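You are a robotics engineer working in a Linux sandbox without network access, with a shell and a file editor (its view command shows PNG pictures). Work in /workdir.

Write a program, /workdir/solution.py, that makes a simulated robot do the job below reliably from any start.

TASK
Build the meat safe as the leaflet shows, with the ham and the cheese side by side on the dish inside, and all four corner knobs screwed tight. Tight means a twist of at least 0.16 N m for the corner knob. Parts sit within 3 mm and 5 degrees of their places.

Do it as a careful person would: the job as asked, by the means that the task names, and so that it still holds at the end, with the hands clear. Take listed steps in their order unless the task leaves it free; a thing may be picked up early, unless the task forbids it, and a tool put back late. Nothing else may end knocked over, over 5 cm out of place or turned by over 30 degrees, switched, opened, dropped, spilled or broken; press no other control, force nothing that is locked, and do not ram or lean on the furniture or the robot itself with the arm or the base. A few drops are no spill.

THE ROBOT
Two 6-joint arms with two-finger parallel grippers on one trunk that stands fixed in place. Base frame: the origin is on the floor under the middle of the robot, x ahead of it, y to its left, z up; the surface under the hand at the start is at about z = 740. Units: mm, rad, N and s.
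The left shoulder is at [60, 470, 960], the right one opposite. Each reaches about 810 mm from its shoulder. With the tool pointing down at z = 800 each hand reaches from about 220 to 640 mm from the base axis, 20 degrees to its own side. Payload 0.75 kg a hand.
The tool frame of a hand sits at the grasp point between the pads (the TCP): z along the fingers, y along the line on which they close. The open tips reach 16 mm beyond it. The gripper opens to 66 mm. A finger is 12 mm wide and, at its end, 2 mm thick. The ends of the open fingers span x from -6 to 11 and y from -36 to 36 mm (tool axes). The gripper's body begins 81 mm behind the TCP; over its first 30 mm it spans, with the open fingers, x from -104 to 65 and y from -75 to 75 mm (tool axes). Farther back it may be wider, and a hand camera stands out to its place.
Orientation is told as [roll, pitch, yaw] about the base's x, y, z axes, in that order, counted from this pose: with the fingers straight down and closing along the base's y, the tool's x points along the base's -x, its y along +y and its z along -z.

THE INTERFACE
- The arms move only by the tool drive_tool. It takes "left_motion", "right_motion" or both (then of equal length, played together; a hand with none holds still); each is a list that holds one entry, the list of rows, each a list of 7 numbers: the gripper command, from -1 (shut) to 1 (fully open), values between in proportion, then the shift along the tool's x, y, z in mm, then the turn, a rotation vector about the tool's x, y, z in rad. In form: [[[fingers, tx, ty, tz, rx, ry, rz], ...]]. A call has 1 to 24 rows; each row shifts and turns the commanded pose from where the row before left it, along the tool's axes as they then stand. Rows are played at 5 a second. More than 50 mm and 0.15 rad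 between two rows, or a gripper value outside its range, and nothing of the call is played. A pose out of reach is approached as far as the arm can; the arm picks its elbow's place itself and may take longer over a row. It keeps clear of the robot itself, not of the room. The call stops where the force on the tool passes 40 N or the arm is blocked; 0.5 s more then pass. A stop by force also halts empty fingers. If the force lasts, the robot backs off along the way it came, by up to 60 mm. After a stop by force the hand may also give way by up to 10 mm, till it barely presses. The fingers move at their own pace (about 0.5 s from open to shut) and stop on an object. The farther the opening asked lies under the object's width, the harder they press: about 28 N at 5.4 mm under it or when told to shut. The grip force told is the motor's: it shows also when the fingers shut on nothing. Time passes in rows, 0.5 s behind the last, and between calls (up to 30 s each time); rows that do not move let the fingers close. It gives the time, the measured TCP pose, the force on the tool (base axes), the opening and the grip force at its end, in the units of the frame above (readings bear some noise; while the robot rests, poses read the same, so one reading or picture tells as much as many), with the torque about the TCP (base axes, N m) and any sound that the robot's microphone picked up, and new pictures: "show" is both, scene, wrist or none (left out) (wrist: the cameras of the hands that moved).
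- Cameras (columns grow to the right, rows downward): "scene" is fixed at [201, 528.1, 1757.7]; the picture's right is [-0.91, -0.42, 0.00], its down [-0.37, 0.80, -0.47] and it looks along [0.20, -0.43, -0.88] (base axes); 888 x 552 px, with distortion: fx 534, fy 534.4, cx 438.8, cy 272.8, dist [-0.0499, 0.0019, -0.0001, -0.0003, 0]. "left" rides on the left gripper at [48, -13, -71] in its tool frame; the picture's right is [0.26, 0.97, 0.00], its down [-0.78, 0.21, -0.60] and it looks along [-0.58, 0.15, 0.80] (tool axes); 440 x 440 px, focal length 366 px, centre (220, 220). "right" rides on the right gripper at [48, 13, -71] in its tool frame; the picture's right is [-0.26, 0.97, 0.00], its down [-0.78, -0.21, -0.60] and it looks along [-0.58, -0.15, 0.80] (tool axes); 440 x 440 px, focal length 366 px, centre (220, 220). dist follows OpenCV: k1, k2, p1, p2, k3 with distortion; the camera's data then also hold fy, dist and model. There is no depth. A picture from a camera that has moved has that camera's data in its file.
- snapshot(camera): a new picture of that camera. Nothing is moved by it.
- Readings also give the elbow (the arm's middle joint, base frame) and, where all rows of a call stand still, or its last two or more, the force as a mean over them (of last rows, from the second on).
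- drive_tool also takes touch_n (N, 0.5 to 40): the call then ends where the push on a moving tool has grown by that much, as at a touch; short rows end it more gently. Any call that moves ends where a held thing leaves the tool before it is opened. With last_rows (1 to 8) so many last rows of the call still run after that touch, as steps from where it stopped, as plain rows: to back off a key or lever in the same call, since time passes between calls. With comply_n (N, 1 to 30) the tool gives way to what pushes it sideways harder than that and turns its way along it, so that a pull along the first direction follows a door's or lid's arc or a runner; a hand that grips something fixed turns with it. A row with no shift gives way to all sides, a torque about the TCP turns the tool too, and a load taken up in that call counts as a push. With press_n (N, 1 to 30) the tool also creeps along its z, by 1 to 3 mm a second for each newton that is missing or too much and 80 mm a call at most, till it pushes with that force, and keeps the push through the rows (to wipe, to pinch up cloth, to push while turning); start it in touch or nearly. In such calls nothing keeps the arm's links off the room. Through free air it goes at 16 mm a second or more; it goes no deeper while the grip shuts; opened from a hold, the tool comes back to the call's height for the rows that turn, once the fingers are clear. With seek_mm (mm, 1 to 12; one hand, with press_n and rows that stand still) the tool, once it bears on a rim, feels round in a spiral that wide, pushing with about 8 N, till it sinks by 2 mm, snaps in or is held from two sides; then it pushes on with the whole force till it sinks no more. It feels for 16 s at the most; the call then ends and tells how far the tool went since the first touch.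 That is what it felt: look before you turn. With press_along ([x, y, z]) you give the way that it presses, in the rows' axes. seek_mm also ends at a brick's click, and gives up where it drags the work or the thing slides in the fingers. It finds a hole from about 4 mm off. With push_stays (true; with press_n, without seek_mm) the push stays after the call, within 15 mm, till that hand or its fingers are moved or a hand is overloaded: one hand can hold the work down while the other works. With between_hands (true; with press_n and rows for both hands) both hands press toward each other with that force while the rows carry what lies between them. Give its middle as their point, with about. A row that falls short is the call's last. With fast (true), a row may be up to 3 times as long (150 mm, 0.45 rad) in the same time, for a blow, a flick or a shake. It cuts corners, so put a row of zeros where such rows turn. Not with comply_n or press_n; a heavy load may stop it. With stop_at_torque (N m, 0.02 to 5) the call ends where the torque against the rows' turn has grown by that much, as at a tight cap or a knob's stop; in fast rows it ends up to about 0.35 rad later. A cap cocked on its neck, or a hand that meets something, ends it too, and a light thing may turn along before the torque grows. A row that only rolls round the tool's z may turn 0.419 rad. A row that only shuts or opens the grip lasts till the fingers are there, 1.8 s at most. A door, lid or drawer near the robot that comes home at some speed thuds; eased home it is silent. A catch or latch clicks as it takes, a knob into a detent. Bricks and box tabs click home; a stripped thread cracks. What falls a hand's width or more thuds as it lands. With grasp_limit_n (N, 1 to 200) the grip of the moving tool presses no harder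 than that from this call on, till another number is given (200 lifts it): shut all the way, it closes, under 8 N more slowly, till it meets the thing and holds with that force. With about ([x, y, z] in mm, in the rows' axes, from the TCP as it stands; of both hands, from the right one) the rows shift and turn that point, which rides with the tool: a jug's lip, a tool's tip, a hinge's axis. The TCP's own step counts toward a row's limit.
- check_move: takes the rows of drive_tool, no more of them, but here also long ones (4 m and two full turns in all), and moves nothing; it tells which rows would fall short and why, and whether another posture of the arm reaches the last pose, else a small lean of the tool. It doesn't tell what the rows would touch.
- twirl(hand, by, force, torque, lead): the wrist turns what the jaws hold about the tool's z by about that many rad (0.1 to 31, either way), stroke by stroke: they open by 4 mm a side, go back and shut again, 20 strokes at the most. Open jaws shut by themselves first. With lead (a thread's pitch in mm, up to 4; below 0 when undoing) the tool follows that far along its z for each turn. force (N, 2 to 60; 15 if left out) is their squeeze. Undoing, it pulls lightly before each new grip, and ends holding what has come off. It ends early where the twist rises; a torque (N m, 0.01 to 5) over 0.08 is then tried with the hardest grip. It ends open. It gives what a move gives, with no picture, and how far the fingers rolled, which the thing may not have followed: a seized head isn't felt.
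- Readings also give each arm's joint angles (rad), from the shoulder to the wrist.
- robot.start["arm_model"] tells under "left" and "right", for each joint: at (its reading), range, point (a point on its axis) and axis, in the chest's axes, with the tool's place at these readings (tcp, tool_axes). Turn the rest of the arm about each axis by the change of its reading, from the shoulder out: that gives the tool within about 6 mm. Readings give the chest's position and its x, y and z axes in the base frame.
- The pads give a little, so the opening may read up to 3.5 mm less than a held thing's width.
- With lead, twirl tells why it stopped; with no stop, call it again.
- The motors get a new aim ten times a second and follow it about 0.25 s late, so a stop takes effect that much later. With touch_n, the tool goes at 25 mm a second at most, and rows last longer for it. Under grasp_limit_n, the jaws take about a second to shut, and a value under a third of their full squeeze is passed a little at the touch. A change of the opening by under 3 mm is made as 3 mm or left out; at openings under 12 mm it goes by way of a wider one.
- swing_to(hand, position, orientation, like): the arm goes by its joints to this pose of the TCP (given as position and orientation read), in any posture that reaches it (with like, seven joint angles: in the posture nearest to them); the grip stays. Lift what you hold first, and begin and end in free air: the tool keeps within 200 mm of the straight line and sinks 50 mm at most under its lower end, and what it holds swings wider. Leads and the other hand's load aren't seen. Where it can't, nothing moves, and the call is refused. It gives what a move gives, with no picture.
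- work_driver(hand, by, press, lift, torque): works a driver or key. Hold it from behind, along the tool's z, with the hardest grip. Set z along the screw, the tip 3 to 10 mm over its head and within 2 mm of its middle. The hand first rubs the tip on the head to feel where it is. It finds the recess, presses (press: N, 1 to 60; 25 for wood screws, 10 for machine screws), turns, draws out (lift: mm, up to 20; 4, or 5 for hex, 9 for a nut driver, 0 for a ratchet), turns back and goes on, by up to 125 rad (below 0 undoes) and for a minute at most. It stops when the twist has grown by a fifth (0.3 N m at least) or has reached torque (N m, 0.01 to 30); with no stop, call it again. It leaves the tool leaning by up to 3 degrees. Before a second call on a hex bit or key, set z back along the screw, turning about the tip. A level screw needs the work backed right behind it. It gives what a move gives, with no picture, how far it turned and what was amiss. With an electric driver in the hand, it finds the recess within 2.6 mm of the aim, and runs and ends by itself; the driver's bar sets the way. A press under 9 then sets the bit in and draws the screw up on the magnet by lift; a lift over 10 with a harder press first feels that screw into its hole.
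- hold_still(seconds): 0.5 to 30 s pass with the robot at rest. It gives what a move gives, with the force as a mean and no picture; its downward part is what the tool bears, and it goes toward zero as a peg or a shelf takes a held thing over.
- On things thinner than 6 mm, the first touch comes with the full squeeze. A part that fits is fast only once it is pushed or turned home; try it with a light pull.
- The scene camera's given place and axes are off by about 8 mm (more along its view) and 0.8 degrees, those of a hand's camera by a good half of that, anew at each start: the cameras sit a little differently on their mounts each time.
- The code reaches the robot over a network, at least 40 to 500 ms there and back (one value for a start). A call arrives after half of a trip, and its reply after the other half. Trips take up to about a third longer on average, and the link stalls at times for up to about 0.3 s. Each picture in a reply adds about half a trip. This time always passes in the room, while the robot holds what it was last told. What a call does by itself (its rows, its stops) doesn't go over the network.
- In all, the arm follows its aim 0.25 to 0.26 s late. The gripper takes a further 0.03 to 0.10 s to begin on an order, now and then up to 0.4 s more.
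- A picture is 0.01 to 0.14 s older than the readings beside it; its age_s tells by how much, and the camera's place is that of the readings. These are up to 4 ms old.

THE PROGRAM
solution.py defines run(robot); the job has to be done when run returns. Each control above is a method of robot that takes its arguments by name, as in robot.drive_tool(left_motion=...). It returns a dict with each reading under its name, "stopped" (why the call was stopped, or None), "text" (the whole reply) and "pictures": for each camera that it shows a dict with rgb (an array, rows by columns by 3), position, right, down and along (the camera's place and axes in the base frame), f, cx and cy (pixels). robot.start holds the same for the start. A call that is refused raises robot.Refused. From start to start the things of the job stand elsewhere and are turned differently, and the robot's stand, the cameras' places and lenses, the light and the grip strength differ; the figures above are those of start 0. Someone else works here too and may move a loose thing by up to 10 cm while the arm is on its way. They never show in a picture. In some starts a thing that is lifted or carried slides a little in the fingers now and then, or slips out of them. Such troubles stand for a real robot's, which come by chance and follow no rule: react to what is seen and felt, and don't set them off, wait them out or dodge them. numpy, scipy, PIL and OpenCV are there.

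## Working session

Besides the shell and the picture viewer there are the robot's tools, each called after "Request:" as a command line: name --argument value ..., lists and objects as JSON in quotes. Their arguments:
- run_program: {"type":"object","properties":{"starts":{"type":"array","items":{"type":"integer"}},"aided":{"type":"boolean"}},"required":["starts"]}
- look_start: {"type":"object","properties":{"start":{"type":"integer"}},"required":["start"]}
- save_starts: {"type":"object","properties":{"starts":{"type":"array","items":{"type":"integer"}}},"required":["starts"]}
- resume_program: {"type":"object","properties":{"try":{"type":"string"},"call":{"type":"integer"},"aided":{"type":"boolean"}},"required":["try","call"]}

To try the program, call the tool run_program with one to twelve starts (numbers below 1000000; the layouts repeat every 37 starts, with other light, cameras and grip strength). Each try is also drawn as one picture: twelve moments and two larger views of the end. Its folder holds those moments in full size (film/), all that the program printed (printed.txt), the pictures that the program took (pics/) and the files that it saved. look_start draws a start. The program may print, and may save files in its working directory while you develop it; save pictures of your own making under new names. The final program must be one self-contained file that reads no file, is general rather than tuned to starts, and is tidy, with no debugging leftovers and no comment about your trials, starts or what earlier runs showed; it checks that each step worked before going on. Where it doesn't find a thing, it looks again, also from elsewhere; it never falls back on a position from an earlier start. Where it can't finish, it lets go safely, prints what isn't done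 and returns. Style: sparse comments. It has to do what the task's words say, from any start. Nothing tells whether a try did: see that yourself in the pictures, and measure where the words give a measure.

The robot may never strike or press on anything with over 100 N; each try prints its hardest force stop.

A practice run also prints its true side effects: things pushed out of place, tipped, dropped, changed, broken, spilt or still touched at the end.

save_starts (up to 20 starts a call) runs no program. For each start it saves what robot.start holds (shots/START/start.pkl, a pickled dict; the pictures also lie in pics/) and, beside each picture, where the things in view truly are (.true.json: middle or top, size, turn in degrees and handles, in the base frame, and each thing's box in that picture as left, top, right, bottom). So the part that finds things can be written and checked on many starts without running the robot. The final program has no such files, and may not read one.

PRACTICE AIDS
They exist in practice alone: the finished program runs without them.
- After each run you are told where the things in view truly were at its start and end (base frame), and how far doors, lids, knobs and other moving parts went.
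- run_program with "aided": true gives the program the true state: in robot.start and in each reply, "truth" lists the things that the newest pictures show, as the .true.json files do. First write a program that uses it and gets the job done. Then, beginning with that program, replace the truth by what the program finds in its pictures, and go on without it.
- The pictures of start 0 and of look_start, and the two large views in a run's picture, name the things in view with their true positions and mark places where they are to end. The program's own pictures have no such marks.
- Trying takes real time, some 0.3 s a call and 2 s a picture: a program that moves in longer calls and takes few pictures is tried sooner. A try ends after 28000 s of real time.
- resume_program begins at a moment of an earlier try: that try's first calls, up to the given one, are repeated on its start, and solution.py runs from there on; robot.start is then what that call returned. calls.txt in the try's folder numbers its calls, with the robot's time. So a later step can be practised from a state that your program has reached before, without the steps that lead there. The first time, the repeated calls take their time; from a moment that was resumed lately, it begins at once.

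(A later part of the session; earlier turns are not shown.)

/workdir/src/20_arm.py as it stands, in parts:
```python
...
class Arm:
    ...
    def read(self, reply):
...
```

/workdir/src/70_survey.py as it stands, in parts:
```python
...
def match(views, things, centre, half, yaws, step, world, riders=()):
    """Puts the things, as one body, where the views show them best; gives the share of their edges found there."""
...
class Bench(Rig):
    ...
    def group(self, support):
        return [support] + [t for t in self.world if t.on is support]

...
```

View /workdir/v/s.png

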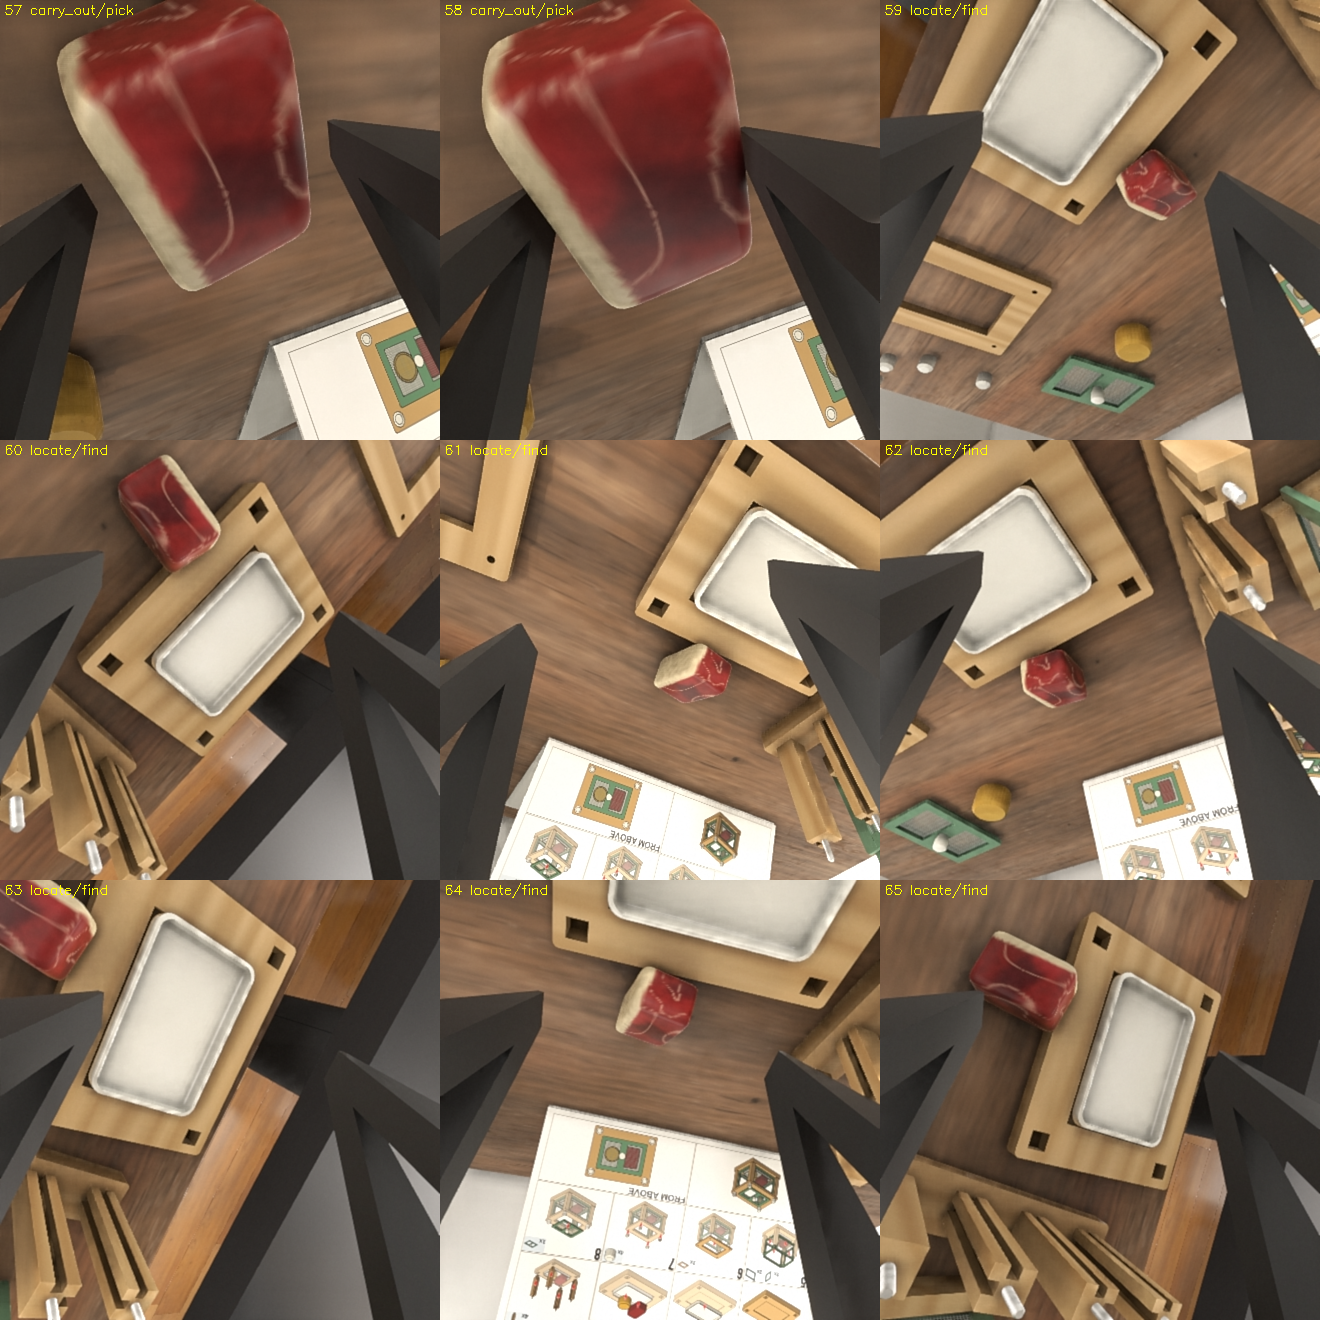

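```bash
cd /workdir && cat > h1.py <<'E'
import glob,re,sys
for d in sorted(sum((glob.glob(f'runs/{r}_start*') for r in sys.argv[2:]),[])):
    try: L=open(d+'/log.txt').read().split('\n')
    except: continue
    cur=None
    for k,l in enumerate(L):
        if l.startswith('PLAN'):
            cur=l if l.split()[1]==sys.argv[1] else None
        if cur and l.startswith('   shut'):
            nxt=[x for x in L[k+1:k+8]]
            st=[re.search(r'moved \[([^\]]*)\]',x).group(1) for x in nxt if x.startswith('   study '+sys.argv[1])][:2]
            slip='SLIP' if any('left the tool' in x for x in nxt) else 'DRAG' if 'DRAG' in nxt[0] else ''
            m=re.match(r'PLAN \w+ (\w)\w+ ([\d.]+) tilt (\d+) \[([^\]]*)\] (lean)?',cur)
            print(d[5:],m.group(1),m.group(2),'t',m.group(3),[round(float(x)) for x in m.group(4).split()],m.group(5) or '', l.split()[1], [[round(float(x),1) for x in s.split()[::2]] for s in st], slip)
E
python3 h1.py ham 044 045 046 047 048 049
```

```text
045_start0 r 7.2 t 36 [-2, 0, 32] lean 55.9 [] DRAG
045_start0 r 4.1 t 20 [0, 0, 29]  48.5 [[-0.3, 2.1, -0.1], [-0.1, -0.6, 0.8]] 
045_start0 l 0.6 t 11 [0, 0, 29]  48.5 [[-0.1, 0.9, -0.6], [-0.6, 2.1, 2.1]] 
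045_start13 r 3.2 t 16 [2, 0, 31] lean 55.2 [[-0.2, 8.0, -1.1], [-0.3, -0.8, 0.9]] 
045_start15 r 7.2 t 35 [2, 0, 30] lean 55.2 [] DRAG
045_start15 r 4.2 t 28 [0, 0, 29]  49.1 [[-1.6, 2.5, -1.0], [-1.7, 0.5, 1.2]] 
045_start15 l 0.5 t 11 [0, 0, 29]  49.1 [[-0.9, 1.5, -0.8], [0.1, -1.2, 1.3]] 
045_start17 r 7.5 t 41 [-2, 0, 31] lean 55.6 [] DRAG
045_start17 r 4.6 t 34 [0, 0, 29]  48.9 [[-0.9, 1.1, 1.5], [1.1, -0.2, -1.4]] 
045_start17 l 0.4 t 0 [0, 0, 29]  48.6 [[-0.5, 1.4, 1.3], [1.0, -0.7, -1.0]] 
045_start2 r 3.7 t 16 [-2, 0, 31] lean 55.8 [] DRAG
045_start2 r 3.0 t 16 [-2, 0, 31] lean 55.0 [[0.4, 15.2, 4.2], [1.0, 0.3, 2.7]] 
045_start2 l 0.5 t 0 [0, 0, 29]  48.8 [[-0.1, 2.3, 0.1], [0.1, -0.9, 1.0]] 
045_start21 r 6.0 t 34 [-1, 0, 29] lean 51.1 [] DRAG
045_start21 r 3.9 t 20 [0, 0, 29]  48.8 [[-0.6, 2.3, -0.9], [-0.3, -0.7, 0.6]] 
045_start21 l 0.6 t 11 [0, 0, 29]  48.8 [[-2.2, 2.7, 1.0], [-0.1, -0.4, -0.5]] 
045_start26 r 6.4 t 22 [2, 0, 30] lean 54.3 [] DRAG
045_start26 r 4.1 t 20 [0, 0, 29]  49.2 [[-0.4, 1.9, -0.1], [0.5, -0.5, -0.1]] 
045_start26 l 0.7 t 11 [0, 0, 29]  48.7 [[0.0, 2.2, -1.0], [-0.6, -1.7, 1.5]] 
045_start27 r 3.4 t 30 [-2, 0, 30] lean 54.3 [[5.4, 0.9, -4.0], [-5.8, 3.3, 3.7]] 
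045_start31 r 7.0 t 35 [-2, 0, 30] lean 54.2 [] DRAG
045_start31 r 4.5 t 34 [0, 0, 29]  48.7 [[-0.4, 2.8, 0.5], [0.5, -1.0, 0.8]] 
045_start31 l 0.7 t 11 [0, 0, 29]  48.7 [[-0.7, 1.1, 0.7], [0.6, 4.1, 0.3]] 
045_start32 r 3.4 t 16 [-2, 0, 31] lean 54.7 [] DRAG
045_start32 r 2.7 t 29 [-1, 0, 29] lean 51.1 [[-2.3, 6.9, 2.3], [0.1, -0.4, 0.0]] 
045_start35 r 3.0 t 16 [2, 0, 31] lean 55.2 [] DRAG
045_start35 r 1.6 t 20 [0, 0, 29]  48.5 [[-1.6, 4.0, -1.2], [-1.3, -1.3, 1.7]] 
045_start7 r 7.9 t 36 [-2, 0, 32] lean 55.9 [] DRAG
045_start7 r 2.9 t 34 [0, 0, 29]  48.7 [[0.5, 4.3, 1.2], [0.2, -1.5, -1.7]] 
047_start200 r 7.0 t 40 [0, 0, 29]  48.5 [[-0.9, 5.0, 1.1], [0.0, -2.6, 2.3]] 
047_start200 l 0.5 t 11 [0, 0, 29]  48.7 [[0.6, 2.7, -1.9], [0.1, -2.0, 1.4]] 
047_start201 r 3.2 t 34 [0, 0, 29]  49.1 [[1.1, -0.3, 0.2], [-4.2, 9.4, 0.0]] 
047_start201 l 1.9 t 12 [1, 0, 29] lean 50.5 [[-0.4, 3.6, 0.1], [0.2, -2.9, 1.4]] 
047_start202 r 7.5 t 41 [-2, 0, 31] lean 57.0 [] DRAG
047_start202 r 4.4 t 34 [0, 0, 29]  48.6 [[-0.9, 0.6, 1.2], [2.8, 4.9, -2.8]] 
047_start202 l 0.4 t 0 [0, 0, 29]  49.0 [[0.1, 1.1, 0.1], [-1.6, -0.4, 0.7]] 
047_start203 r 1.2 t 28 [0, 0, 29]  48.6 [[-3.8, 3.4, 0.5], [-0.3, -1.1, -1.4]] 
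047_start204 r 2.1 t 28 [0, 0, 29]  48.8 [[-2.7, 2.3, 1.2], [2.3, -3.1, -0.2]] 
047_start205 r 0.6 t 11 [0, 0, 29]  49.2 [[-2.3, 3.5, -0.7], [-0.3, -1.0, -0.0]] 
047_start206 r 5.9 t 34 [-1, 0, 29] lean 51.3 [] DRAG
047_start206 r 3.8 t 20 [0, 0, 29]  48.4 [[-0.6, 2.3, -0.5], [-0.4, -1.0, 1.1]] 
047_start206 l 0.6 t 11 [0, 0, 29]  48.7 [[-0.7, 2.3, 0.3], [-0.4, -0.1, 1.0]] 
047_start207 r 4.5 t 28 [0, 0, 29]  48.4 [[-0.5, 1.6, -1.1], [0.4, -0.2, -0.4]] 
047_start207 l 0.5 t 11 [0, 0, 29]  49.0 [[-0.2, 1.4, -0.5], [-0.7, -1.9, 2.0]] 
047_start208 r 2.3 t 20 [0, 0, 29] lean 52.1 [[1.0, 1.1, -1.2], [1.7, -0.7, -2.9]] 
047_start208 l 0.4 t 0 [0, 0, 29]  48.7 [[0.4, 0.8, 0.3], [-0.8, -0.2, 0.6]] 
047_start209 r 0.8 t 20 [0, 0, 29]  49.0 [[-0.6, 1.8, 0.0], [-1.3, -0.9, 1.9]] 
047_start210 r 0.8 t 20 [0, 0, 29]  48.6 [[-1.3, 2.8, -1.7], [-0.6, -1.2, 0.8]] 
047_start211 r 6.3 t 22 [2, 0, 30] lean 54.6 [] DRAG
047_start211 r 4.1 t 20 [0, 0, 29]  48.6 [[1.2, 3.7, -0.6], [0.5, -0.7, -0.4]] 
047_start211 l 0.6 t 11 [0, 0, 29]  48.9 [[-0.8, 2.1, -0.1], [-0.4, -0.8, 1.2]] 
048_start212 r 3.4 t 30 [-2, 0, 30] lean 54.6 [[1.0, 10.5, -1.7], [2.5, -1.3, 2.4]] 
048_start213 r 5.2 t 34 [0, 0, 29]  48.8 [[-4.3, 4.2, -1.4], [-0.5, -0.0, 0.9]] 
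048_start213 l 0.5 t 11 [0, 0, 29]  49.0 [[0.1, 2.1, -1.2], [0.3, -1.0, 0.9]] 
048_start214 r 1.5 t 20 [0, 0, 29]  48.6 [[-0.5, 1.3, -0.4], [-0.1, -0.9, 0.0]] 
048_start215 r 0.5 t 0 [0, 0, 29]  49.0 [[-0.6, 1.8, -0.1], [-0.6, 6.6, 3.4]] 
048_start216 r 6.8 t 35 [-2, 0, 30] lean 54.6 [] DRAG
048_start216 r 4.5 t 34 [0, 0, 29]  49.0 [[-4.3, 3.2, 1.2], [1.7, -0.5, -0.2]] 
048_start216 l 0.7 t 11 [0, 0, 29]  48.6 [[-0.2, 1.6, -1.4], [-1.1, -1.5, 1.5]] 
048_start217 r 3.3 t 16 [-2, 0, 31] lean 55.4 [] DRAG
048_start217 r 3.0 t 29 [-1, 0, 29] lean 51.1 [[-1.3, 2.2, 0.3], [-0.3, -1.8, 0.6]] 
048_start218 r 0.6 t 11 [0, 0, 29]  49.0 [[-1.4, 1.8, 0.1], [0.8, -0.7, -0.5]] 
048_start219 r 0.6 t 0 [0, 0, 29]  48.5 [[-0.6, 2.2, 0.1], [0.1, -0.4, -0.0]] 
048_start220 r 3.0 t 16 [2, 0, 31] lean 54.8 [] DRAG
048_start220 r 1.5 t 20 [0, 0, 29]  48.7 [[-0.5, 2.1, -0.8], [-2.7, 0.1, 2.5]] 
048_start221 r 1.4 t 20 [0, 0, 29]  49.1 [[-0.9, 1.5, -0.7], [0.2, -1.4, 0.2]] 
048_start221 l 1.8 t 5 [-1, 0, 29] lean 51.2 [[-0.5, 0.8, 2.6], [1.0, -0.2, -2.3]] 
048_start222 r 7.2 t 36 [-2, 0, 32] lean 55.7 [] DRAG
048_start222 r 3.8 t 20 [0, 0, 29]  49.0 [[-1.4, 1.3, -0.4], [-0.1, -0.8, 0.7]] 
048_start222 l 0.5 t 11 [0, 0, 29]  49.0 [[-2.3, 3.1, 0.1], [0.1, -1.6, 0.8]] 
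048_start223 r 3.5 t 16 [2, 0, 31] lean 55.1 [[1.1, 9.9, -2.5], [-1.0, -0.5, 2.7]] 
049_start224 r 3.8 t 16 [-2, 0, 31] lean 55.4 [] DRAG
049_start224 r 3.0 t 16 [-2, 0, 31] lean 56.8 [] SLIP
049_start224 r 3.3 t 16 [-2, 0, 31] lean 56.8 [[1.4, 11.1, 1.5], [-0.4, 2.6, 6.7]] 
049_start225 r 2.2 t 28 [0, 0, 29]  48.9 [[-0.3, 2.1, -0.3], [-0.6, -1.1, 0.7]] 
049_start226 r 5.0 t 20 [-1, 0, 29] lean 50.7 [[-1.5, 1.1, 2.2], [1.8, 0.8, -4.3]] 
049_start226 l 0.7 t 11 [0, 0, 29]  48.6 [[-2.6, 2.8, 0.3], [-0.3, -1.4, 0.7]] 
049_start227 r 1.0 t 0 [0, 0, 29]  49.1 [[-0.4, 2.0, 0.1], [-0.3, -1.5, 0.4]] 
049_start228 r 5.5 t 40 [0, 0, 29]  49.0 [[-4.6, 4.3, -0.5], [0.7, 1.1, -1.7]] 
049_start228 l 0.7 t 0 [0, 0, 29]  49.0 [[-0.4, 1.3, -1.1], [0.2, -1.4, 1.1]] 
049_start229 r 7.9 t 30 [-3, 1, 32] lean 57.1 [] DRAG
049_start229 r 2.9 t 34 [0, 0, 29]  49.0 [[1.0, 1.9, -1.9], [-0.4, 0.4, 1.0]] 
049_start230 r 1.1 t 20 [0, 0, 29]  48.9 [[-0.6, 2.1, -0.8], [-0.1, 5.3, 2.0]] 
049_start231 r 0.6 t 11 [0, 0, 29]  48.6 [[-3.3, 1.6, -0.7], [0.1, -1.3, 0.8]] 
049_start232 r 0.8 t 20 [0, 0, 29]  48.7 [[-1.1, 1.1, -0.3], [0.5, -0.7, -0.4]] 
049_start233 r 1.0 t 20 [0, 0, 29]  48.8 [[-2.2, 2.8, -0.2], [-1.9, -0.7, 1.7]] 
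049_start234 r 1.3 t 20 [0, 0, 29]  49.0 [[-0.5, 1.2, 0.1], [1.1, 6.0, -0.1]] 
049_start235 r 3.2 t 16 [2, 0, 31] lean 55.2 [[-0.3, 6.2, 3.1]] SLIP
```

```bash
cd /workdir && sed -n 158,215p runs/049_start228/log.txt | cut -c1-250
```

```text
   study panel [142, 143] share 0.94 of 144 moved [ 0.67  0.37 -1.28  0.23 -0.34 -0.18] base 59/64 [-0.03  0.17  0.02] post 169/190 [ 0.23 -0.    0.04] post 214/261 [0.03 0.12 0.01]
   sits? across 0.3 up -0.1 turn 0.3
CHECKPOINT set_panel_3 call 475 cpu 171
PLAN panel left 1.4 tilt 20 [  0.   0. 118.]   to [-97.   0.   0.] yaw -90.0 lean 0.0 call 475
   refind panel [144] share 0.95 of 44 moved [-0.17  0.19 -0.    0.   -0.    0.02]
   refind panel [144, 145] share 0.84 of 45 moved [-0.24  0.12 -0.01  0.   -0.    0.03]
   refind panel [144, 145, 146] share 0.76 of 46 moved [-0.16 -0.08 -0.09  0.   -0.    0.12]
   shut 4.8 miss [-1.82 -0.05  0.37  0.29 -0.24  0.1 ]
   study panel [147, 148, 149] share 0.80 of 178 moved [-1.31  0.6   1.41 -0.47  0.03 -0.26] base 121/136 [0.37 0.56 0.03] post 371/423 [ 0.02  0.78 -0.32] post 213/235 [-0.65  0.48  0.2 ]
   try 0 133:-0.5(0.6) 130:-1.9(0.9) 129:-2.0(1.1) 128:-1.4(0.8) 120:+3.3(2.4) 120:+1.9(1.0) 116:+4.3(2.5)    study panel [150, 151] share 0.81 of 97 moved [ 0.7   0.14  0.34 -0.31 -4.14  0.43] base 59/66 [-1.   -0.3   0.16] post 123/255 [-0.9  -0.79
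   entered [ 1.06  1.06 -9.   -9.  ] [-0.6 -2.   4.7]
   study panel [152, 153] share 0.78 of 98 moved [-0.28 -0.02 -0.35  0.31 -1.87 -0.09] base 58/70 [ 0.39 -0.42 -0.09] post 280/330 [0.76 0.17 0.43] post 76/83 [ 0.49  0.68 -0.01]
   try 1 133:-1.8(1.0) 130:-0.6(1.2) 129:-1.1(0.5) 120:+3.0(1.0) 120:+4.0(2.2) [ 3.4 -7.6  4.6]
   study panel [154, 155] share 0.85 of 98 moved [ 0.28  0.08  0.16 -0.06 -0.42 -0.08] base 65/77 [-0.18  0.06 -0.03] post 328/366 [-0.22  0.25  0.01] post 76/83 [-0.09  0.   -0.  ]
   try 2 TROUBLE the left arm cannot reach [ 371.    1. 1030.]
PLAN panel left 4.4 tilt 14 [  0.74  -0.78 119.48]   to [ -0.6 -71.8   7.9] yaw 0.2 lean 0.0 call 527
   study panel [156, 157, 158] share 0.92 of 220 moved [-1.9   0.51  1.77  0.47  0.74 -0.11] panel rack 188/219 [ 2.98  3.09 -0.04]
   try 0 23:+1.5(0.7) 20:+0.5(1.2) 19:+0.6(1.3) 18:+0.9(2.9) 18:+0.8(2.4) 18:+0.9(2.1) 18:+0.9(1.9) 18:+0.9(1.6) 18:+0.9(1.6) 18:+1.0(1.2) 10:+7.7(7.5) 10:+8.7(9.1) [-1.6 -2.7 13.3]
   study panel [159, 160] share 0.90 of 114 moved [ 1.13 -0.77 -1.78 -1.92  0.64  0.47] panel rack 107/127 [ 0.55  0.1  -0.03]
   try 1 23:-0.8(1.2) 20:+0.5(1.8) 19:+1.4(1.2) 18:+2.0(1.0) 18:+1.9(2.2) 18:+1.9(2.3) 18:+1.9(2.2) 18:+2.1(1.7) 18:+2.1(1.4) 10:+8.9(9.7) 10:+9.8(8.7) [-2.1 -2.4 17.8]
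   study panel [161, 162] share 0.90 of 114 moved [-1.7  -0.01 -1.42  0.56  2.21 -1.42] panel rack 104/126 [ 0.07 -0.38  0.05]
   try 2 23:+1.3(0.3) 20:+2.0(2.2) 19:+2.5(2.5) 18:+3.4(2.9) 18:+3.4(3.0) [ 2.5  0.3 10.6]
   study panel [163, 164] share 0.90 of 114 moved [-0.91  0.   -0.21  0.96  1.81 -0.79] panel rack 104/124 [ 0.04  0.2  -0.1 ]
   try 3 23:+0.4(0.7) 20:+1.8(3.5) 19:+2.6(3.1) 18:+3.7(3.8) 18:+3.6(5.1) [-0.4 -0.8 12.7]
   study panel [165, 166, 167] share 0.85 of 218 moved [ 0.33  0.29  0.95 -1.24  1.03  1.35] panel rack 177/219 [0.12 0.17 0.03]
   try 4 23:+2.3(1.0) 20:+0.3(2.1) 19:+1.3(2.3) 18:+2.3(2.2) 18:+2.4(3.7) 18:+2.2(2.6) 18:+2.2(2.2) 18:+2.2(2.2) 18:+2.1(1.4) 10:+9.1(8.5) 10:+10.0(9.5) [-2.1 -2.2 18. ]
   study panel [168, 169] share 0.85 of 113 moved [-1.48 -0.56 -2.81  0.78  2.73 -1.62] panel rack 100/121 [-0.43  0.07 -0.04]
   try 5 23:+0.2(1.5) 20:+2.5(5.6) 19:+3.2(6.9) 18:+4.3(7.2) [-0.7 -2.  15.3]
   study panel [170, 171] share 0.90 of 111 moved [-0.41  0.48  0.57 -0.43  2.16  0.11] panel rack 96/116 [ 0.19 -0.59  0.04]
   try 6 23:+0.5(2.9) 20:+2.0(3.4) 19:+2.9(3.6) 18:+3.8(3.3) 18:+3.8(3.2) [ 0.3 -0.8 14.8]
   study panel [172, 173] share 0.94 of 112 moved [0.79 0.23 0.98 0.76 0.91 0.88] panel rack 96/116 [0.42 0.13 0.06]
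   try 7 23:-2.4(1.8) 20:+0.5(0.8) 19:+1.2(2.5) 18:+2.1(5.5) 18:+2.0(2.9) 18:+1.9(2.4) 18:+2.0(1.9) 18:+1.9(2.3) 18:+2.0(2.7) 18:+2.0(2.9) 10:+9.1(6.7) 10:+9.9(9.4) [-1.8 -2.8 19.8]
   study panel [174, 175, 176] share 0.91 of 194 moved [ 0.03  0.36  0.85 -1.63  1.1   1.22] panel rack 203/228 [0.35 0.53 0.13]
   try 8 23:+1.5(0.7) 20:-1.1(0.6) 19:-0.2(0.7) 10:+7.9(8.5) 10:+8.7(8.7) [-2.2 -1.9 18.6]
   study panel [177, 178] share 0.84 of 114 moved [-0.93  0.25 -0.11 -1.41  1.1  -0.83] panel rack 98/121 [-0.21 -0.28 -0.01]
   try 9 23:+0.3(3.3) 20:-1.1(2.7) 19:+0.2(1.5) 18:+1.0(1.3) 18:+0.7(1.8) 18:+0.7(3.2) 18:+0.7(0.7) 10:+7.7(6.5) 10:+8.5(10.0) [-1.  -1.7 17.1]
   study panel [179, 180] share 0.93 of 115 moved [-0.21  0.07  0.49 -2.31  1.69  1.18] panel rack 98/118 [ 0.2  -0.16  0.08]
   try 10 23:-0.7(1.7) 20:-2.0(1.7) 19:-1.3(1.1) 18:+0.2(1.2) 18:-0.2(1.0) 10:+7.1(6.5) 10:+8.0(6.9) [-4.9 -1.  17.8]
   study panel [181, 182] share 0.92 of 113 moved [-0.04 -0.26 -1.07 -0.33  0.77 -0.44] panel rack 103/117 [0.33 1.07 0.01]
   try 11 23:-4.1(3.2) 23:-2.7(2.7) 20:-0.7(1.4) 19:+0.2(1.5) 18:+0.5(2.2) 18:+0.5(2.4) 18:+0.6(1.1) 10:+7.5(6.5) 10:+8.7(7.0) [-6.7 -1.1 18.2]
TROUBLE the panel does not go in
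PLAN panel left 5.0 tilt 31 [ -3.63  -1.39 115.95]   to [ -0.6 -71.8   7.9] yaw 0.2 lean 0.0 call 685
   study panel [183, 184, 185] share 0.83 of 213 moved [ 0.48 -1.31 -1.34  1.05  1.11  1.92] panel rack 200/212 [0.23 0.37 0.15]
   try 0 23:-3.8(2.1) 23:-3.3(3.2) 23:+1.3(1.2) 20:-0.7(0.3) 19:+0.5(0.6) 10:+8.2(6.9) 10:+9.2(7.5) [-3.3 -1.3 17.9]
   study panel [186, 187] share 0.91 of 109 moved [-0.51  0.77 -0.49 -0.66  0.95 -0.75] panel rack 97/115 [ 0.14  0.52 -0.05]
   try 1 23:+1.0(1.5) 20:-0.7(2.2) 19:+0.5(1.6) 18:+1.2(1.9) 18:+1.2(1.8) 18:+1.3(2.0) 18:+1.3(1.9) 18:+1.4(1.9) 18:+1.3(1.9) 18:+1.4(2.1) 10:+8.3(5.4) 10:+9.2(7.7) [-1.2 -0.4 15.8]
   study panel [188, 189] share 0.93 of 109 moved [-0.95  0.13 -0.35 -0.15  2.13 -0.01] panel rack 93/110 [ 0.17  0.36 -0.02]
   try 2 23:-0.1(2.0) 20:-0.4(1.4) 19:+0.6(2.7) 18:+1.7(1.9) 18:+1.7(2.1) 18:+1.7(2.1) 18:+1.5(1.6) 18:+1.5(2.0) 18:+1.4(2.2) 18:+1.5(1.7) 10:+8.4(5.5) 10:+9.3(6.5) [-1.5  1.  17.7]
   study panel [190, 191] share 0.91 of 108 moved [-0.32 -0.08 -1.47  0.21  1.77 -0.93] panel rack 83/106 [-0.61  1.06 -0.  ]
   try 3 23:-2.6(2.0) 20:+0.1(1.4) 19:+1.2(2.1) 18:+2.2(3.2) 18:+2.3(2.2) 18:+2.2(2.5) 18:+2.0(2.6) 18:+1.9(2.2) 18:+1.9(2.2) 18:+2.1(1.8) 10:+9.0(4.2) 10:+9.8(5.4) [-7.2  0.4 23.9]
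   study panel [192, 193, 194] share 0.90 of 137 moved [0.76 0.06 0.68 1.86 0.29 0.3 ] panel rack 207/225 [ 1.1  -2.57  0.08]
   try 4 23:-3.7(1.8) 23:-1.3(1.6) 20:-0.8(3.4) 19:-0.4(0.6) 10:+7.8(4.4) 10:+8.7(5.3) [-4.1 -1.3 18. ]
   study panel [195, 196] share 0.93 of 72 moved [-0.51  0.76  1.92 -0.75 -0.6   0.36] panel rack 107/118 [ 0.33 -0.68  0.08]
   try 5 23:-5.3(3.4) 23:-1.9(1.2) 20:+1.7(1.2) 19:-5.5(4.8) 18:-3.8(3.8) 18:-1.2(1.3) 18:-0.9(1.1) 10:-7.0(3.1) -0:-3.3(3.1) [-2.2 -0.6  8.8]
   study panel [197, 198] share 0.81 of 42 moved [-0.55 -0.34 -0.12  0.05 -0.07 -0.81] panel rack 101/107 [ 0.5  -0.44  0.04]
   study panel [197, 198] share 0.91 of 47 moved [ 0.66 -0.22 -0.73 -0.    0.   -0.76] panel rack 104/111 [-0.27 -0.21 -0.01]
   sits? across 1.7 up -4.2 turn 1.4
   study panel [199, 200] share 0.59 of 124 moved [-1.01 -1.48  0.14  0.21 -0.03 -0.21] panel rack 144/151 [ 1.21  0.19 -0.16]
```

```bash
cd /workdir && awk '/PLAN lid/{f=1} f' runs/049_start225/log.txt | cut -c1-200; sed -n 48,75p runs/049_start224/log.txt | cut -c1-200
```

```text
PLAN lid right 0.2 tilt 20 [ 0.   0.  28.5]   to [0. 0. 0.] yaw 180.0 lean 0.0 call 1231
   refind lid [283] share 1.00 of 55 moved [ 0.56  0.19 -1.    0.    0.    0.07]
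   refind lid [283, 284] share 0.97 of 38 moved [-0.13  0.03 -0.23  0.    0.   -0.06]
   refind lid [283, 284, 285] share 1.00 of 26 moved [-0.05  0.1  -0.17  0.    0.   -0.  ]
   shut 21.7 miss [-2.74  0.88  0.57 -0.1  -0.24  0.43]
   study lid [286] share 1.00 of 13 moved [-0.79  0.42 -0.98 -0.36 -0.82 -0.23]
   study lid [287, 288, 289] share 0.72 of 261 moved [-1.22  0.16  1.4   0.53  0.42  0.64] top frame 171/204 [ 0.2   0.35 -0.11]
   try 0 15:-2.3(0.3) 12:+1.1(0.9) 11:-0.6(2.0) 10:+1.0(0.6) 2:+1.2(1.0) -2:+0.8(0.7) [-0.4  0.9  2.1]
   study lid [290, 291] share 1.00 of 72 moved [-0.14  0.62 -0.33 -0.01 -0.07  0.05] top frame 66/70 [0.19 0.5  0.15]
   study lid [290, 291] share 1.00 of 73 moved [-0.51  0.3  -0.41 -0.54 -0.04  0.09] top frame 66/70 [-0.12 -0.52 -0.07]
   sits? across 0.6 up -0.3 turn 0.1
   study lid [292, 293] share 0.98 of 137 moved [-0.15  0.36 -0.89  0.15 -0.12  0.13] top frame 114/120 [0.25 0.56 0.03]
   study lid [292, 293] share 0.98 of 137 moved [-0.68 -0.42 -1.18 -0.07 -0.01  0.13] top frame 113/119 [-0.2  -0.17 -0.01]
   sits? across 0.8 up -0.7 turn 0.2
CHECKPOINT set_lid call 1268 cpu 220
   refind ham [52, 53, 54] share 0.76 of 51 moved [ 0.8  -0.77 -1.32  0.    0.    0.42]
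   shut 55.4 miss [-0.26  0.68 -0.21  0.19  0.04 -0.1 ]
   DRAG [570.7 -56.8 739.4] yaw 25.9 lean 0.0 [513.  -73.4 739.4] yaw 8.7 lean 0.0
   find ham 0 0 [513.  -73.4 739.4] yaw 8.7 lean 0.0
   find ham 1 0 [513.  -73.4 739.4] yaw 8.7 lean 0.0
   fallen [0.87 0.3  0.24]
   find ham 2 0.87 [513.  -77.5 740. ] yaw 9.6 lean 0.0
   located ham [513.  -77.5 740. ] yaw 9.6 lean 0.0
PLAN ham right 3.0 tilt 16 [-2.45  0.   31.22] lean  to [35.  0.  0.] yaw 0.0 lean 0.0 call 167
   refind ham [57] share 0.65 of 46 moved [ 0.32 -0.02 -0.23  0.    0.   -0.35]
   refind ham [57, 58] share 0.82 of 50 moved [-0.4  -0.05 -0.32  0.    0.    0.81]
   refind ham [57, 58, 59] share 0.82 of 50 moved [-0.03 -0.06 -0.08  0.    0.   -0.05]
   shut 56.8 miss [-0.79 -2.5   2.78  0.16 -0.17 -0.  ]
   STOP 180 drive_tool stopped in row 3 (right hand): the held thing left the tool; the commanded pose is now the measured one
TROUBLE right arm stopped: stopped in row 3 (right hand): the held thing left the tool; the commanded pose is now the measured one
   find ham 0 0 [513.1 -77.3 740. ] yaw 10.3 lean 0.0
   find ham 1 0 [513.1 -77.3 740. ] yaw 10.3 lean 0.0
   fallen [0.87 0.3  0.25]
   find ham 2 0.87 [527.9 -77.7 740. ] yaw 5.4 lean 0.0
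   located ham [527.9 -77.7 740. ] yaw 5.4 lean 0.0
PLAN ham right 3.3 tilt 16 [-2.45  0.   31.22] lean  to [35.  0.  0.] yaw 0.0 lean 0.0 call 188
   refind ham [62] share 0.64 of 45 moved [ 0.73  0.01 -0.3   0.    0.   -0.45]
   refind ham [62, 63] share 0.81 of 48 moved [ 0.24 -0.22 -0.48  0.    0.    0.11]
   refind ham [62, 63, 64] share 0.80 of 50 moved [ 0.01 -0.14 -0.22  0.    0.    0.03]
   shut 56.8 miss [0.42 0.   2.02 0.02 0.07 0.08]
   study ham [65] share 0.43 of 47 moved [ 1.36 -1.12 11.12  2.36  1.49  0.33]
PLAN ham right 0.3 tilt 19 [-3.69  1.18 40.28]   to [35.  0.  0.] yaw 0.0 lean 0.0 call 202
   study ham [66, 67, 68] share 0.65 of 122 moved [-0.37 -1.42  2.57 -5.23  6.68  1.7 ] base 270/286 [-0.12 -0.08 -0.04]
```

```bash
cd /workdir && sed -n 205,275p runs/049_start230/log.txt | cut -c1-215 | grep -v "refind"
```

```text
CHECKPOINT set_panel_0 call 650 cpu 175
PLAN panel left 0.8 tilt 11 [-13.   0. 118.]   to [ 0. 72.  0.] yaw 180.0 lean 0.0 call 650
   shut 4.9 miss [-0.01 -0.02  0.09  0.01 -0.02  0.31]
   study panel [184, 185, 186] share 0.87 of 213 moved [ 2.23  0.29 -0.34 -0.38  0.04  0.64] base 77/82 [ 0.09 -0.04 -0.12] post 113/134 [ 0.    0.61 -0.18] post 301/336 [-0.01  0.32 -0.13]
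   try 0 133:-4.1(2.2) 133:-2.4(2.0) 130:+0.5(2.2) 129:+3.6(0.7) 120:+3.8(1.8) 120:+4.7(1.7) [ 3.5 -7.   4.7]
   study panel [187, 188] share 0.88 of 104 moved [ 3.03  0.25 -0.2   0.39  0.1  -0.33] base 55/59 [-0.07  0.04  0.05] post 64/87 [0.14 0.   0.27] post 119/140 [ 0.38 -0.16  0.21]
   try 1 133:-1.2(1.2) 130:-0.7(1.8) 129:+0.5(1.8) 128:+1.7(0.8) 120:+2.4(0.8) 120:+3.2(0.9) [ 2.7 -7.5  3.5]
   study panel [189, 190] share 0.91 of 104 moved [-0.38  0.05 -0.12  0.22  0.89  0.01] base 53/59 [-0.15  0.05  0.03] post 64/83 [-0.06 -0.16  0.12] post 136/153 [ 0.29 -0.1   0.15]
   try 2 133:-3.4(2.5) 133:-2.9(3.6) 130:-0.4(0.9) 129:-0.2(0.4) 120:+3.0(2.0) 120:+3.8(1.6) [ 3.3 -6.7  3.1]
   study panel [191, 192] share 0.83 of 105 moved [-0.6   0.1  -0.05 -0.2  -0.06 -0.14] base 52/58 [-0.22  0.02 -0.05] post 67/87 [-0.01 -0.16 -0.14] post 136/150 [0.25 0.07 0.03]
   try 3 133:-1.0(1.0) 130:-0.4(1.7) 129:+6.1(2.5) 128:-1.9(1.2) 128:-2.4(2.0) 128:-3.9(2.8) 128:+3.0(2.4) 128:+1.8(1.9) 128:-0.1(3.7) 128:+0.2(3.1) 120:+2.2(2.1) 120:+2.4(2.7) 116:+2.0(1.9)    study panel [193, 194
   entered [  1.11   1.09 -13.41 -13.4 ] [-1.4  0.3  1.4]
   study panel [195, 196, 197] share 0.87 of 190 moved [-3.29 -0.45 -1.48 -0.47 -1.04  0.25] base 60/69 [1.55 0.04 0.03] post 124/145 [-0.35  1.45  0.33] post 351/379 [-1.64  0.12 -0.71]
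   try 4 TROUBLE the left arm cannot reach [ 302.  -37. 1027.]
PLAN panel left 3.8 tilt 7 [-10.61  -0.41 117.23]   to [ -0.4 -23.5   7.8] yaw -0.2 lean 0.0 call 739
   study panel [198, 199, 200] share 0.81 of 272 moved [-0.42  0.95  7.35  0.21  4.03 -0.01] panel rack 268/304 [-0.29  2.9  -0.43]
   try 0 23:+1.6(2.2) 20:-1.2(1.0) 19:-0.3(1.2) 18:+0.7(1.3) 18:+0.8(1.4) 18:+0.8(1.5) 18:+0.8(1.3) 18:+0.7(1.0) 10:+7.8(5.8) 10:+8.6(7.6) [-7.4  1.2 17.2]
   study panel [201, 202] share 0.87 of 146 moved [ 0.11 -0.23  0.56 -1.39  0.69 -0.23] panel rack 142/180 [ 0.58 -0.69  0.  ]
   try 1 23:-3.4(2.8) 23:+0.1(0.7) 20:+1.5(1.3) 19:-2.1(2.1) 18:-2.0(1.5) 18:+0.2(1.9) 18:+0.2(1.0) 10:+7.3(4.2) 10:+8.2(6.2) [-5.1  1.5 16.4]
   study panel [203, 204] share 0.84 of 146 moved [-0.32 -0.1  -0.22  0.23  0.91 -0.02] panel rack 142/177 [0.31 0.03 0.03]
   try 2 23:-0.3(0.6) 20:-0.6(1.9) 19:+0.1(0.8) 10:+7.1(4.4) 10:+8.3(6.0) [-4.7  0.4 17.8]
   study panel [205, 206] share 0.83 of 147 moved [-0.08 -0.08 -0.42 -0.28  0.75  0.1 ] panel rack 137/175 [ 0.   -0.07 -0.03]
   try 3 23:-2.3(2.2) 20:-0.4(1.8) 19:-0.3(1.4) 18:+0.4(0.7) 10:+7.5(4.2) 10:+8.4(6.8) [-5.4 -0.9 14.9]
   study panel [207, 208, 209] share 0.90 of 256 moved [-0.29  0.53 -0.62 -0.03  1.2   0.5 ] panel rack 272/281 [-0.11  1.46 -0.19]
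   try 4 23:-1.9(1.0) 20:-1.1(1.5) 19:+0.7(1.0) 18:+0.7(2.2) 18:-1.8(1.8) 18:-1.5(1.0) 10:+0.0(0.8) 6:+0.0(1.4) 2:-0.0(1.3) -2:+0.8(0.7) [ 0.5 -0.6  1.3]
   study panel [210, 211] share 0.83 of 117 moved [ 0.37 -0.76 -0.55  0.01  0.08 -0.18] panel rack 162/190 [ 0.72 -1.39  0.47]
   study panel [210, 211] share 0.90 of 119 moved [ 0.46 -0.98 -1.27 -0.2   0.05 -0.14] panel rack 172/191 [ 0.1 -0.6 -0. ]
   sits? across 0.8 up -2.0 turn 0.6
   study panel [212, 213] share 0.94 of 178 moved [-0.75 -0.58 -0.92  0.13  0.04 -0.11] panel rack 173/201 [ 0.47  1.03 -0.32]
   study panel [212, 213] share 0.94 of 178 moved [-0.88 -0.34 -0.23  0.96 -0.04  0.31] panel rack 173/201 [-0.49 -0.34 -0.01]
   sits? across 1.4 up -0.9 turn 0.3
PLAN panel left 0.8 tilt 11 [-13.   0. 118.]   to [ 0. 72.  0.] yaw 180.0 lean 0.0 call 815
   shut 4.9 miss [-0.53 -0.73  0.71  0.17 -0.01  0.03]
   study panel [217, 218, 219] share 0.79 of 188 moved [ 2.48  0.16 -0.82 -1.19 -0.02  0.58] base 92/97 [-0.44 -0.59 -0.15] post 169/183 [ 0.61 -0.05 -0.11] post 350/386 [ 0.46  0.73 -0.65]
   try 0 133:-4.4(2.0) 133:-2.2(1.3) 130:-2.2(1.5) 129:+0.8(1.6) 128:+1.8(0.3) 120:+3.1(0.8) 120:+0.2(0.3) 116:-1.4(1.3)    study panel [220, 221] share 0.73 of 91 moved [-0.2   0.3  -1.01 -0.02 -0.16 -0.36] base 62
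   entered [-8.8  -8.82 -7.96 -7.94] 104:+1.5(2.4) 92:-1.1(0.5) 80:-1.0(0.8) 68:+2.3(0.8) 56:+3.5(1.9) 44:+3.6(1.4) 33:+1.6(0.6) 25:+1.8(0.9) 18:+1.5(0.5) 14:+2.2(0.7) 10:+0.9(1.6) 6:+2.5(2.1) 2:+2.3(1.8) -2:+2.4(1.
   study panel [222, 223] share 0.61 of 67 moved [ 0.35 -0.45  0.38 -0.29  0.14 -0.17] base 35/40 [ 0.45 -0.51 -0.1 ] post 74/90 [ 0.08  0.43 -0.07] post 89/92 [-0.63  0.44  0.14]
   study panel [222, 223] share 0.71 of 65 moved [-0.91 -0.92  2.2  -0.49  0.71  0.28] base 34/40 [-0.14  0.42  0.11] post 70/85 [-0.38 -0.36  0.06] post 86/89 [ 0.3  -0.89  0.2 ]
   sits? across 1.2 up 3.6 turn 0.8
   study panel [224, 225] share 0.92 of 91 moved [ 0.81  0.21  1.92 -0.09 -0.24  0.34] base 47/51 [0.4  0.48 0.03] post 84/99 [-0.64  0.25  0.26] post 172/195 [-0.41 -0.41 -0.15]
   try 1 133:-2.4(1.0) 130:-1.1(1.0) 129:-1.2(2.2) 128:+0.5(1.3) 128:+3.8(0.6) 120:+4.6(2.3) 120:+5.5(1.8) [-0.8  2.4  4.3]
   study panel [226, 227] share 0.90 of 91 moved [-0.15  0.01 -0.32 -0.08  0.19 -0.13] base 48/51 [-0.01  0.03 -0.08] post 82/97 [-0.15  0.03  0.22] post 168/195 [-0.12  0.24 -0.44]
   try 2 133:-2.3(1.1) 130:+0.7(1.5) 129:-0.3(0.6) 120:+4.8(2.1) 120:+5.7(2.1) [-1.8  5.1  4.8]
   study panel [228, 229] share 0.93 of 91 moved [-0.05  0.03 -0.08  0.78  0.46 -0.05] base 45/48 [0.11 0.01 0.03] post 84/121 [-0.24  0.06  0.02] post 168/195 [-0.07  0.06 -0.21]
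   try 3 133:-1.0(1.2) 130:-1.4(1.8) 129:-2.2(1.3) 128:-0.7(0.6) 120:+5.0(1.6) 120:+5.9(2.0) [-0.5  1.4  6.1]
   study panel [230, 231, 232] share 0.82 of 234 moved [ 1.76 -0.39  0.96  1.08  0.38  0.31] base 67/72 [-0.69 -1.05 -0.01] post 123/155 [ 0.86 -0.4  -0.12] post 357/385 [0.75 1.29 0.57]
   try 4 133:-3.0(0.9) 133:+4.3(1.6) 130:-2.5(0.8) 129:-1.2(0.8) 120:-0.9(0.6) 116:-0.9(0.8)    study panel [233, 234] share 0.82 of 122 moved [-2.84  0.12 -1.36 -0.08  0.19 -0.17] base 56/62 [-0.2   1.12  0.1 ] pos
   entered [-7.59 -7.57 -6.38 -6.4 ] 105:+0.1(0.9) 93:+1.1(1.2) 81:-1.8(1.9) 69:-4.5(3.1) 57:-0.7(2.3) 45:-1.0(1.2) 34:-0.7(0.7) 25:-0.3(1.2) 19:-0.3(0.8) 14:-0.4(0.6) 10:-0.9(0.6) 6:+1.1(0.9) 2:-0.2(1.5) -2:+2.8(1.
   study panel [235, 236] share 0.93 of 81 moved [ 0.16 -0.01 -0.28  0.05 -0.03  0.35] base 34/39 [0.81 0.03 0.01] post 61/66 [-0.26  0.74  0.21] post 60/70 [-0.98  0.01  0.05]
   study panel [235, 236] share 0.89 of 72 moved [ 1.05 -0.61 -0.29 -0.36 -0.39  0.27] base 33/39 [ 0.07 -0.3  -0.04] post 59/64 [0.25 0.14 0.  ] post 60/71 [-0.23  0.36 -0.09]
   sits? across 1.2 up -0.2 turn 0.6
   study panel [237, 238] share 0.91 of 151 moved [-0.26  0.41  0.09 -0.28 -0.04  0.08] base 54/59 [-0.43  0.    0.  ] post 115/129 [ 0.29 -0.43 -0.42] post 123/144 [ 0.32 -0.06 -0.12]
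   study panel [237, 238] share 0.90 of 152 moved [-0.17  0.41  0.4  -0.46  0.24 -0.58] base 54/59 [-0.01  0.09  0.02] post 113/129 [ 0.12  0.02 -0.13] post 121/142 [-0.06 -0.14 -0.01]
   sits? across 0.7 up 0.2 turn 0.3
CHECKPOINT set_panel_1 call 944 cpu 236
PLAN top frame right 0.5 tilt 0 [  0.  -71.3   7. ]   to [  0.   0. 136.] yaw 180.0 lean 0.0 call 944
   shut 36.7 miss [ 0.1   0.85  0.39 -0.04 -0.03 -0.3 ]
   study top frame [242] share 0.96 of 45 moved [-0.17 -0.21 -0.05  0.05  0.23  0.17]
   study top frame [243, 244, 245] share 0.97 of 432 moved [ 0.81 -0.19 -0.56 -0.11  0.01  0.02] base 21/31 [-0.37 -0.18 -0.09] post 94/130 [ 0.05 -0.03  1.38] post 69/82 [0.46 0.44 0.63] post 120/154 [-0.67  0.82  
   try 0 33:-0.6(0.5) 30:+1.3(0.5) 29:+0.0(0.7) 20:-0.3(1.3) 16:+0.3(1.6)    study top frame [246, 247] share 1.00 of 219 moved [ 0.51  0.18  0.4   0.35 -2.58 -0.06] base 16/22 [ 1.09  0.08 -0.01] post 17/28 [-0.04 
   entered [-11.71  -3.06  -3.63 -12.28] 12:-4.3(3.1) 8:-3.1(1.2) 4:-0.8(1.3) 0:+1.5(0.9) -2:+2.1(1.0) [-0.9 -1.1  7.6]
   study top frame [248, 249] share 0.98 of 214 moved [ 0.91  0.56  0.17  0.01  0.04 -0.06] base 12/16 [-0.09  0.29  0.08] post 7/16 [-0.24 -0.17  0.34] post 12/19 [ 0.19 -0.25  0.08] post 30/46 [0.39 0.04 1.19] pos
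```

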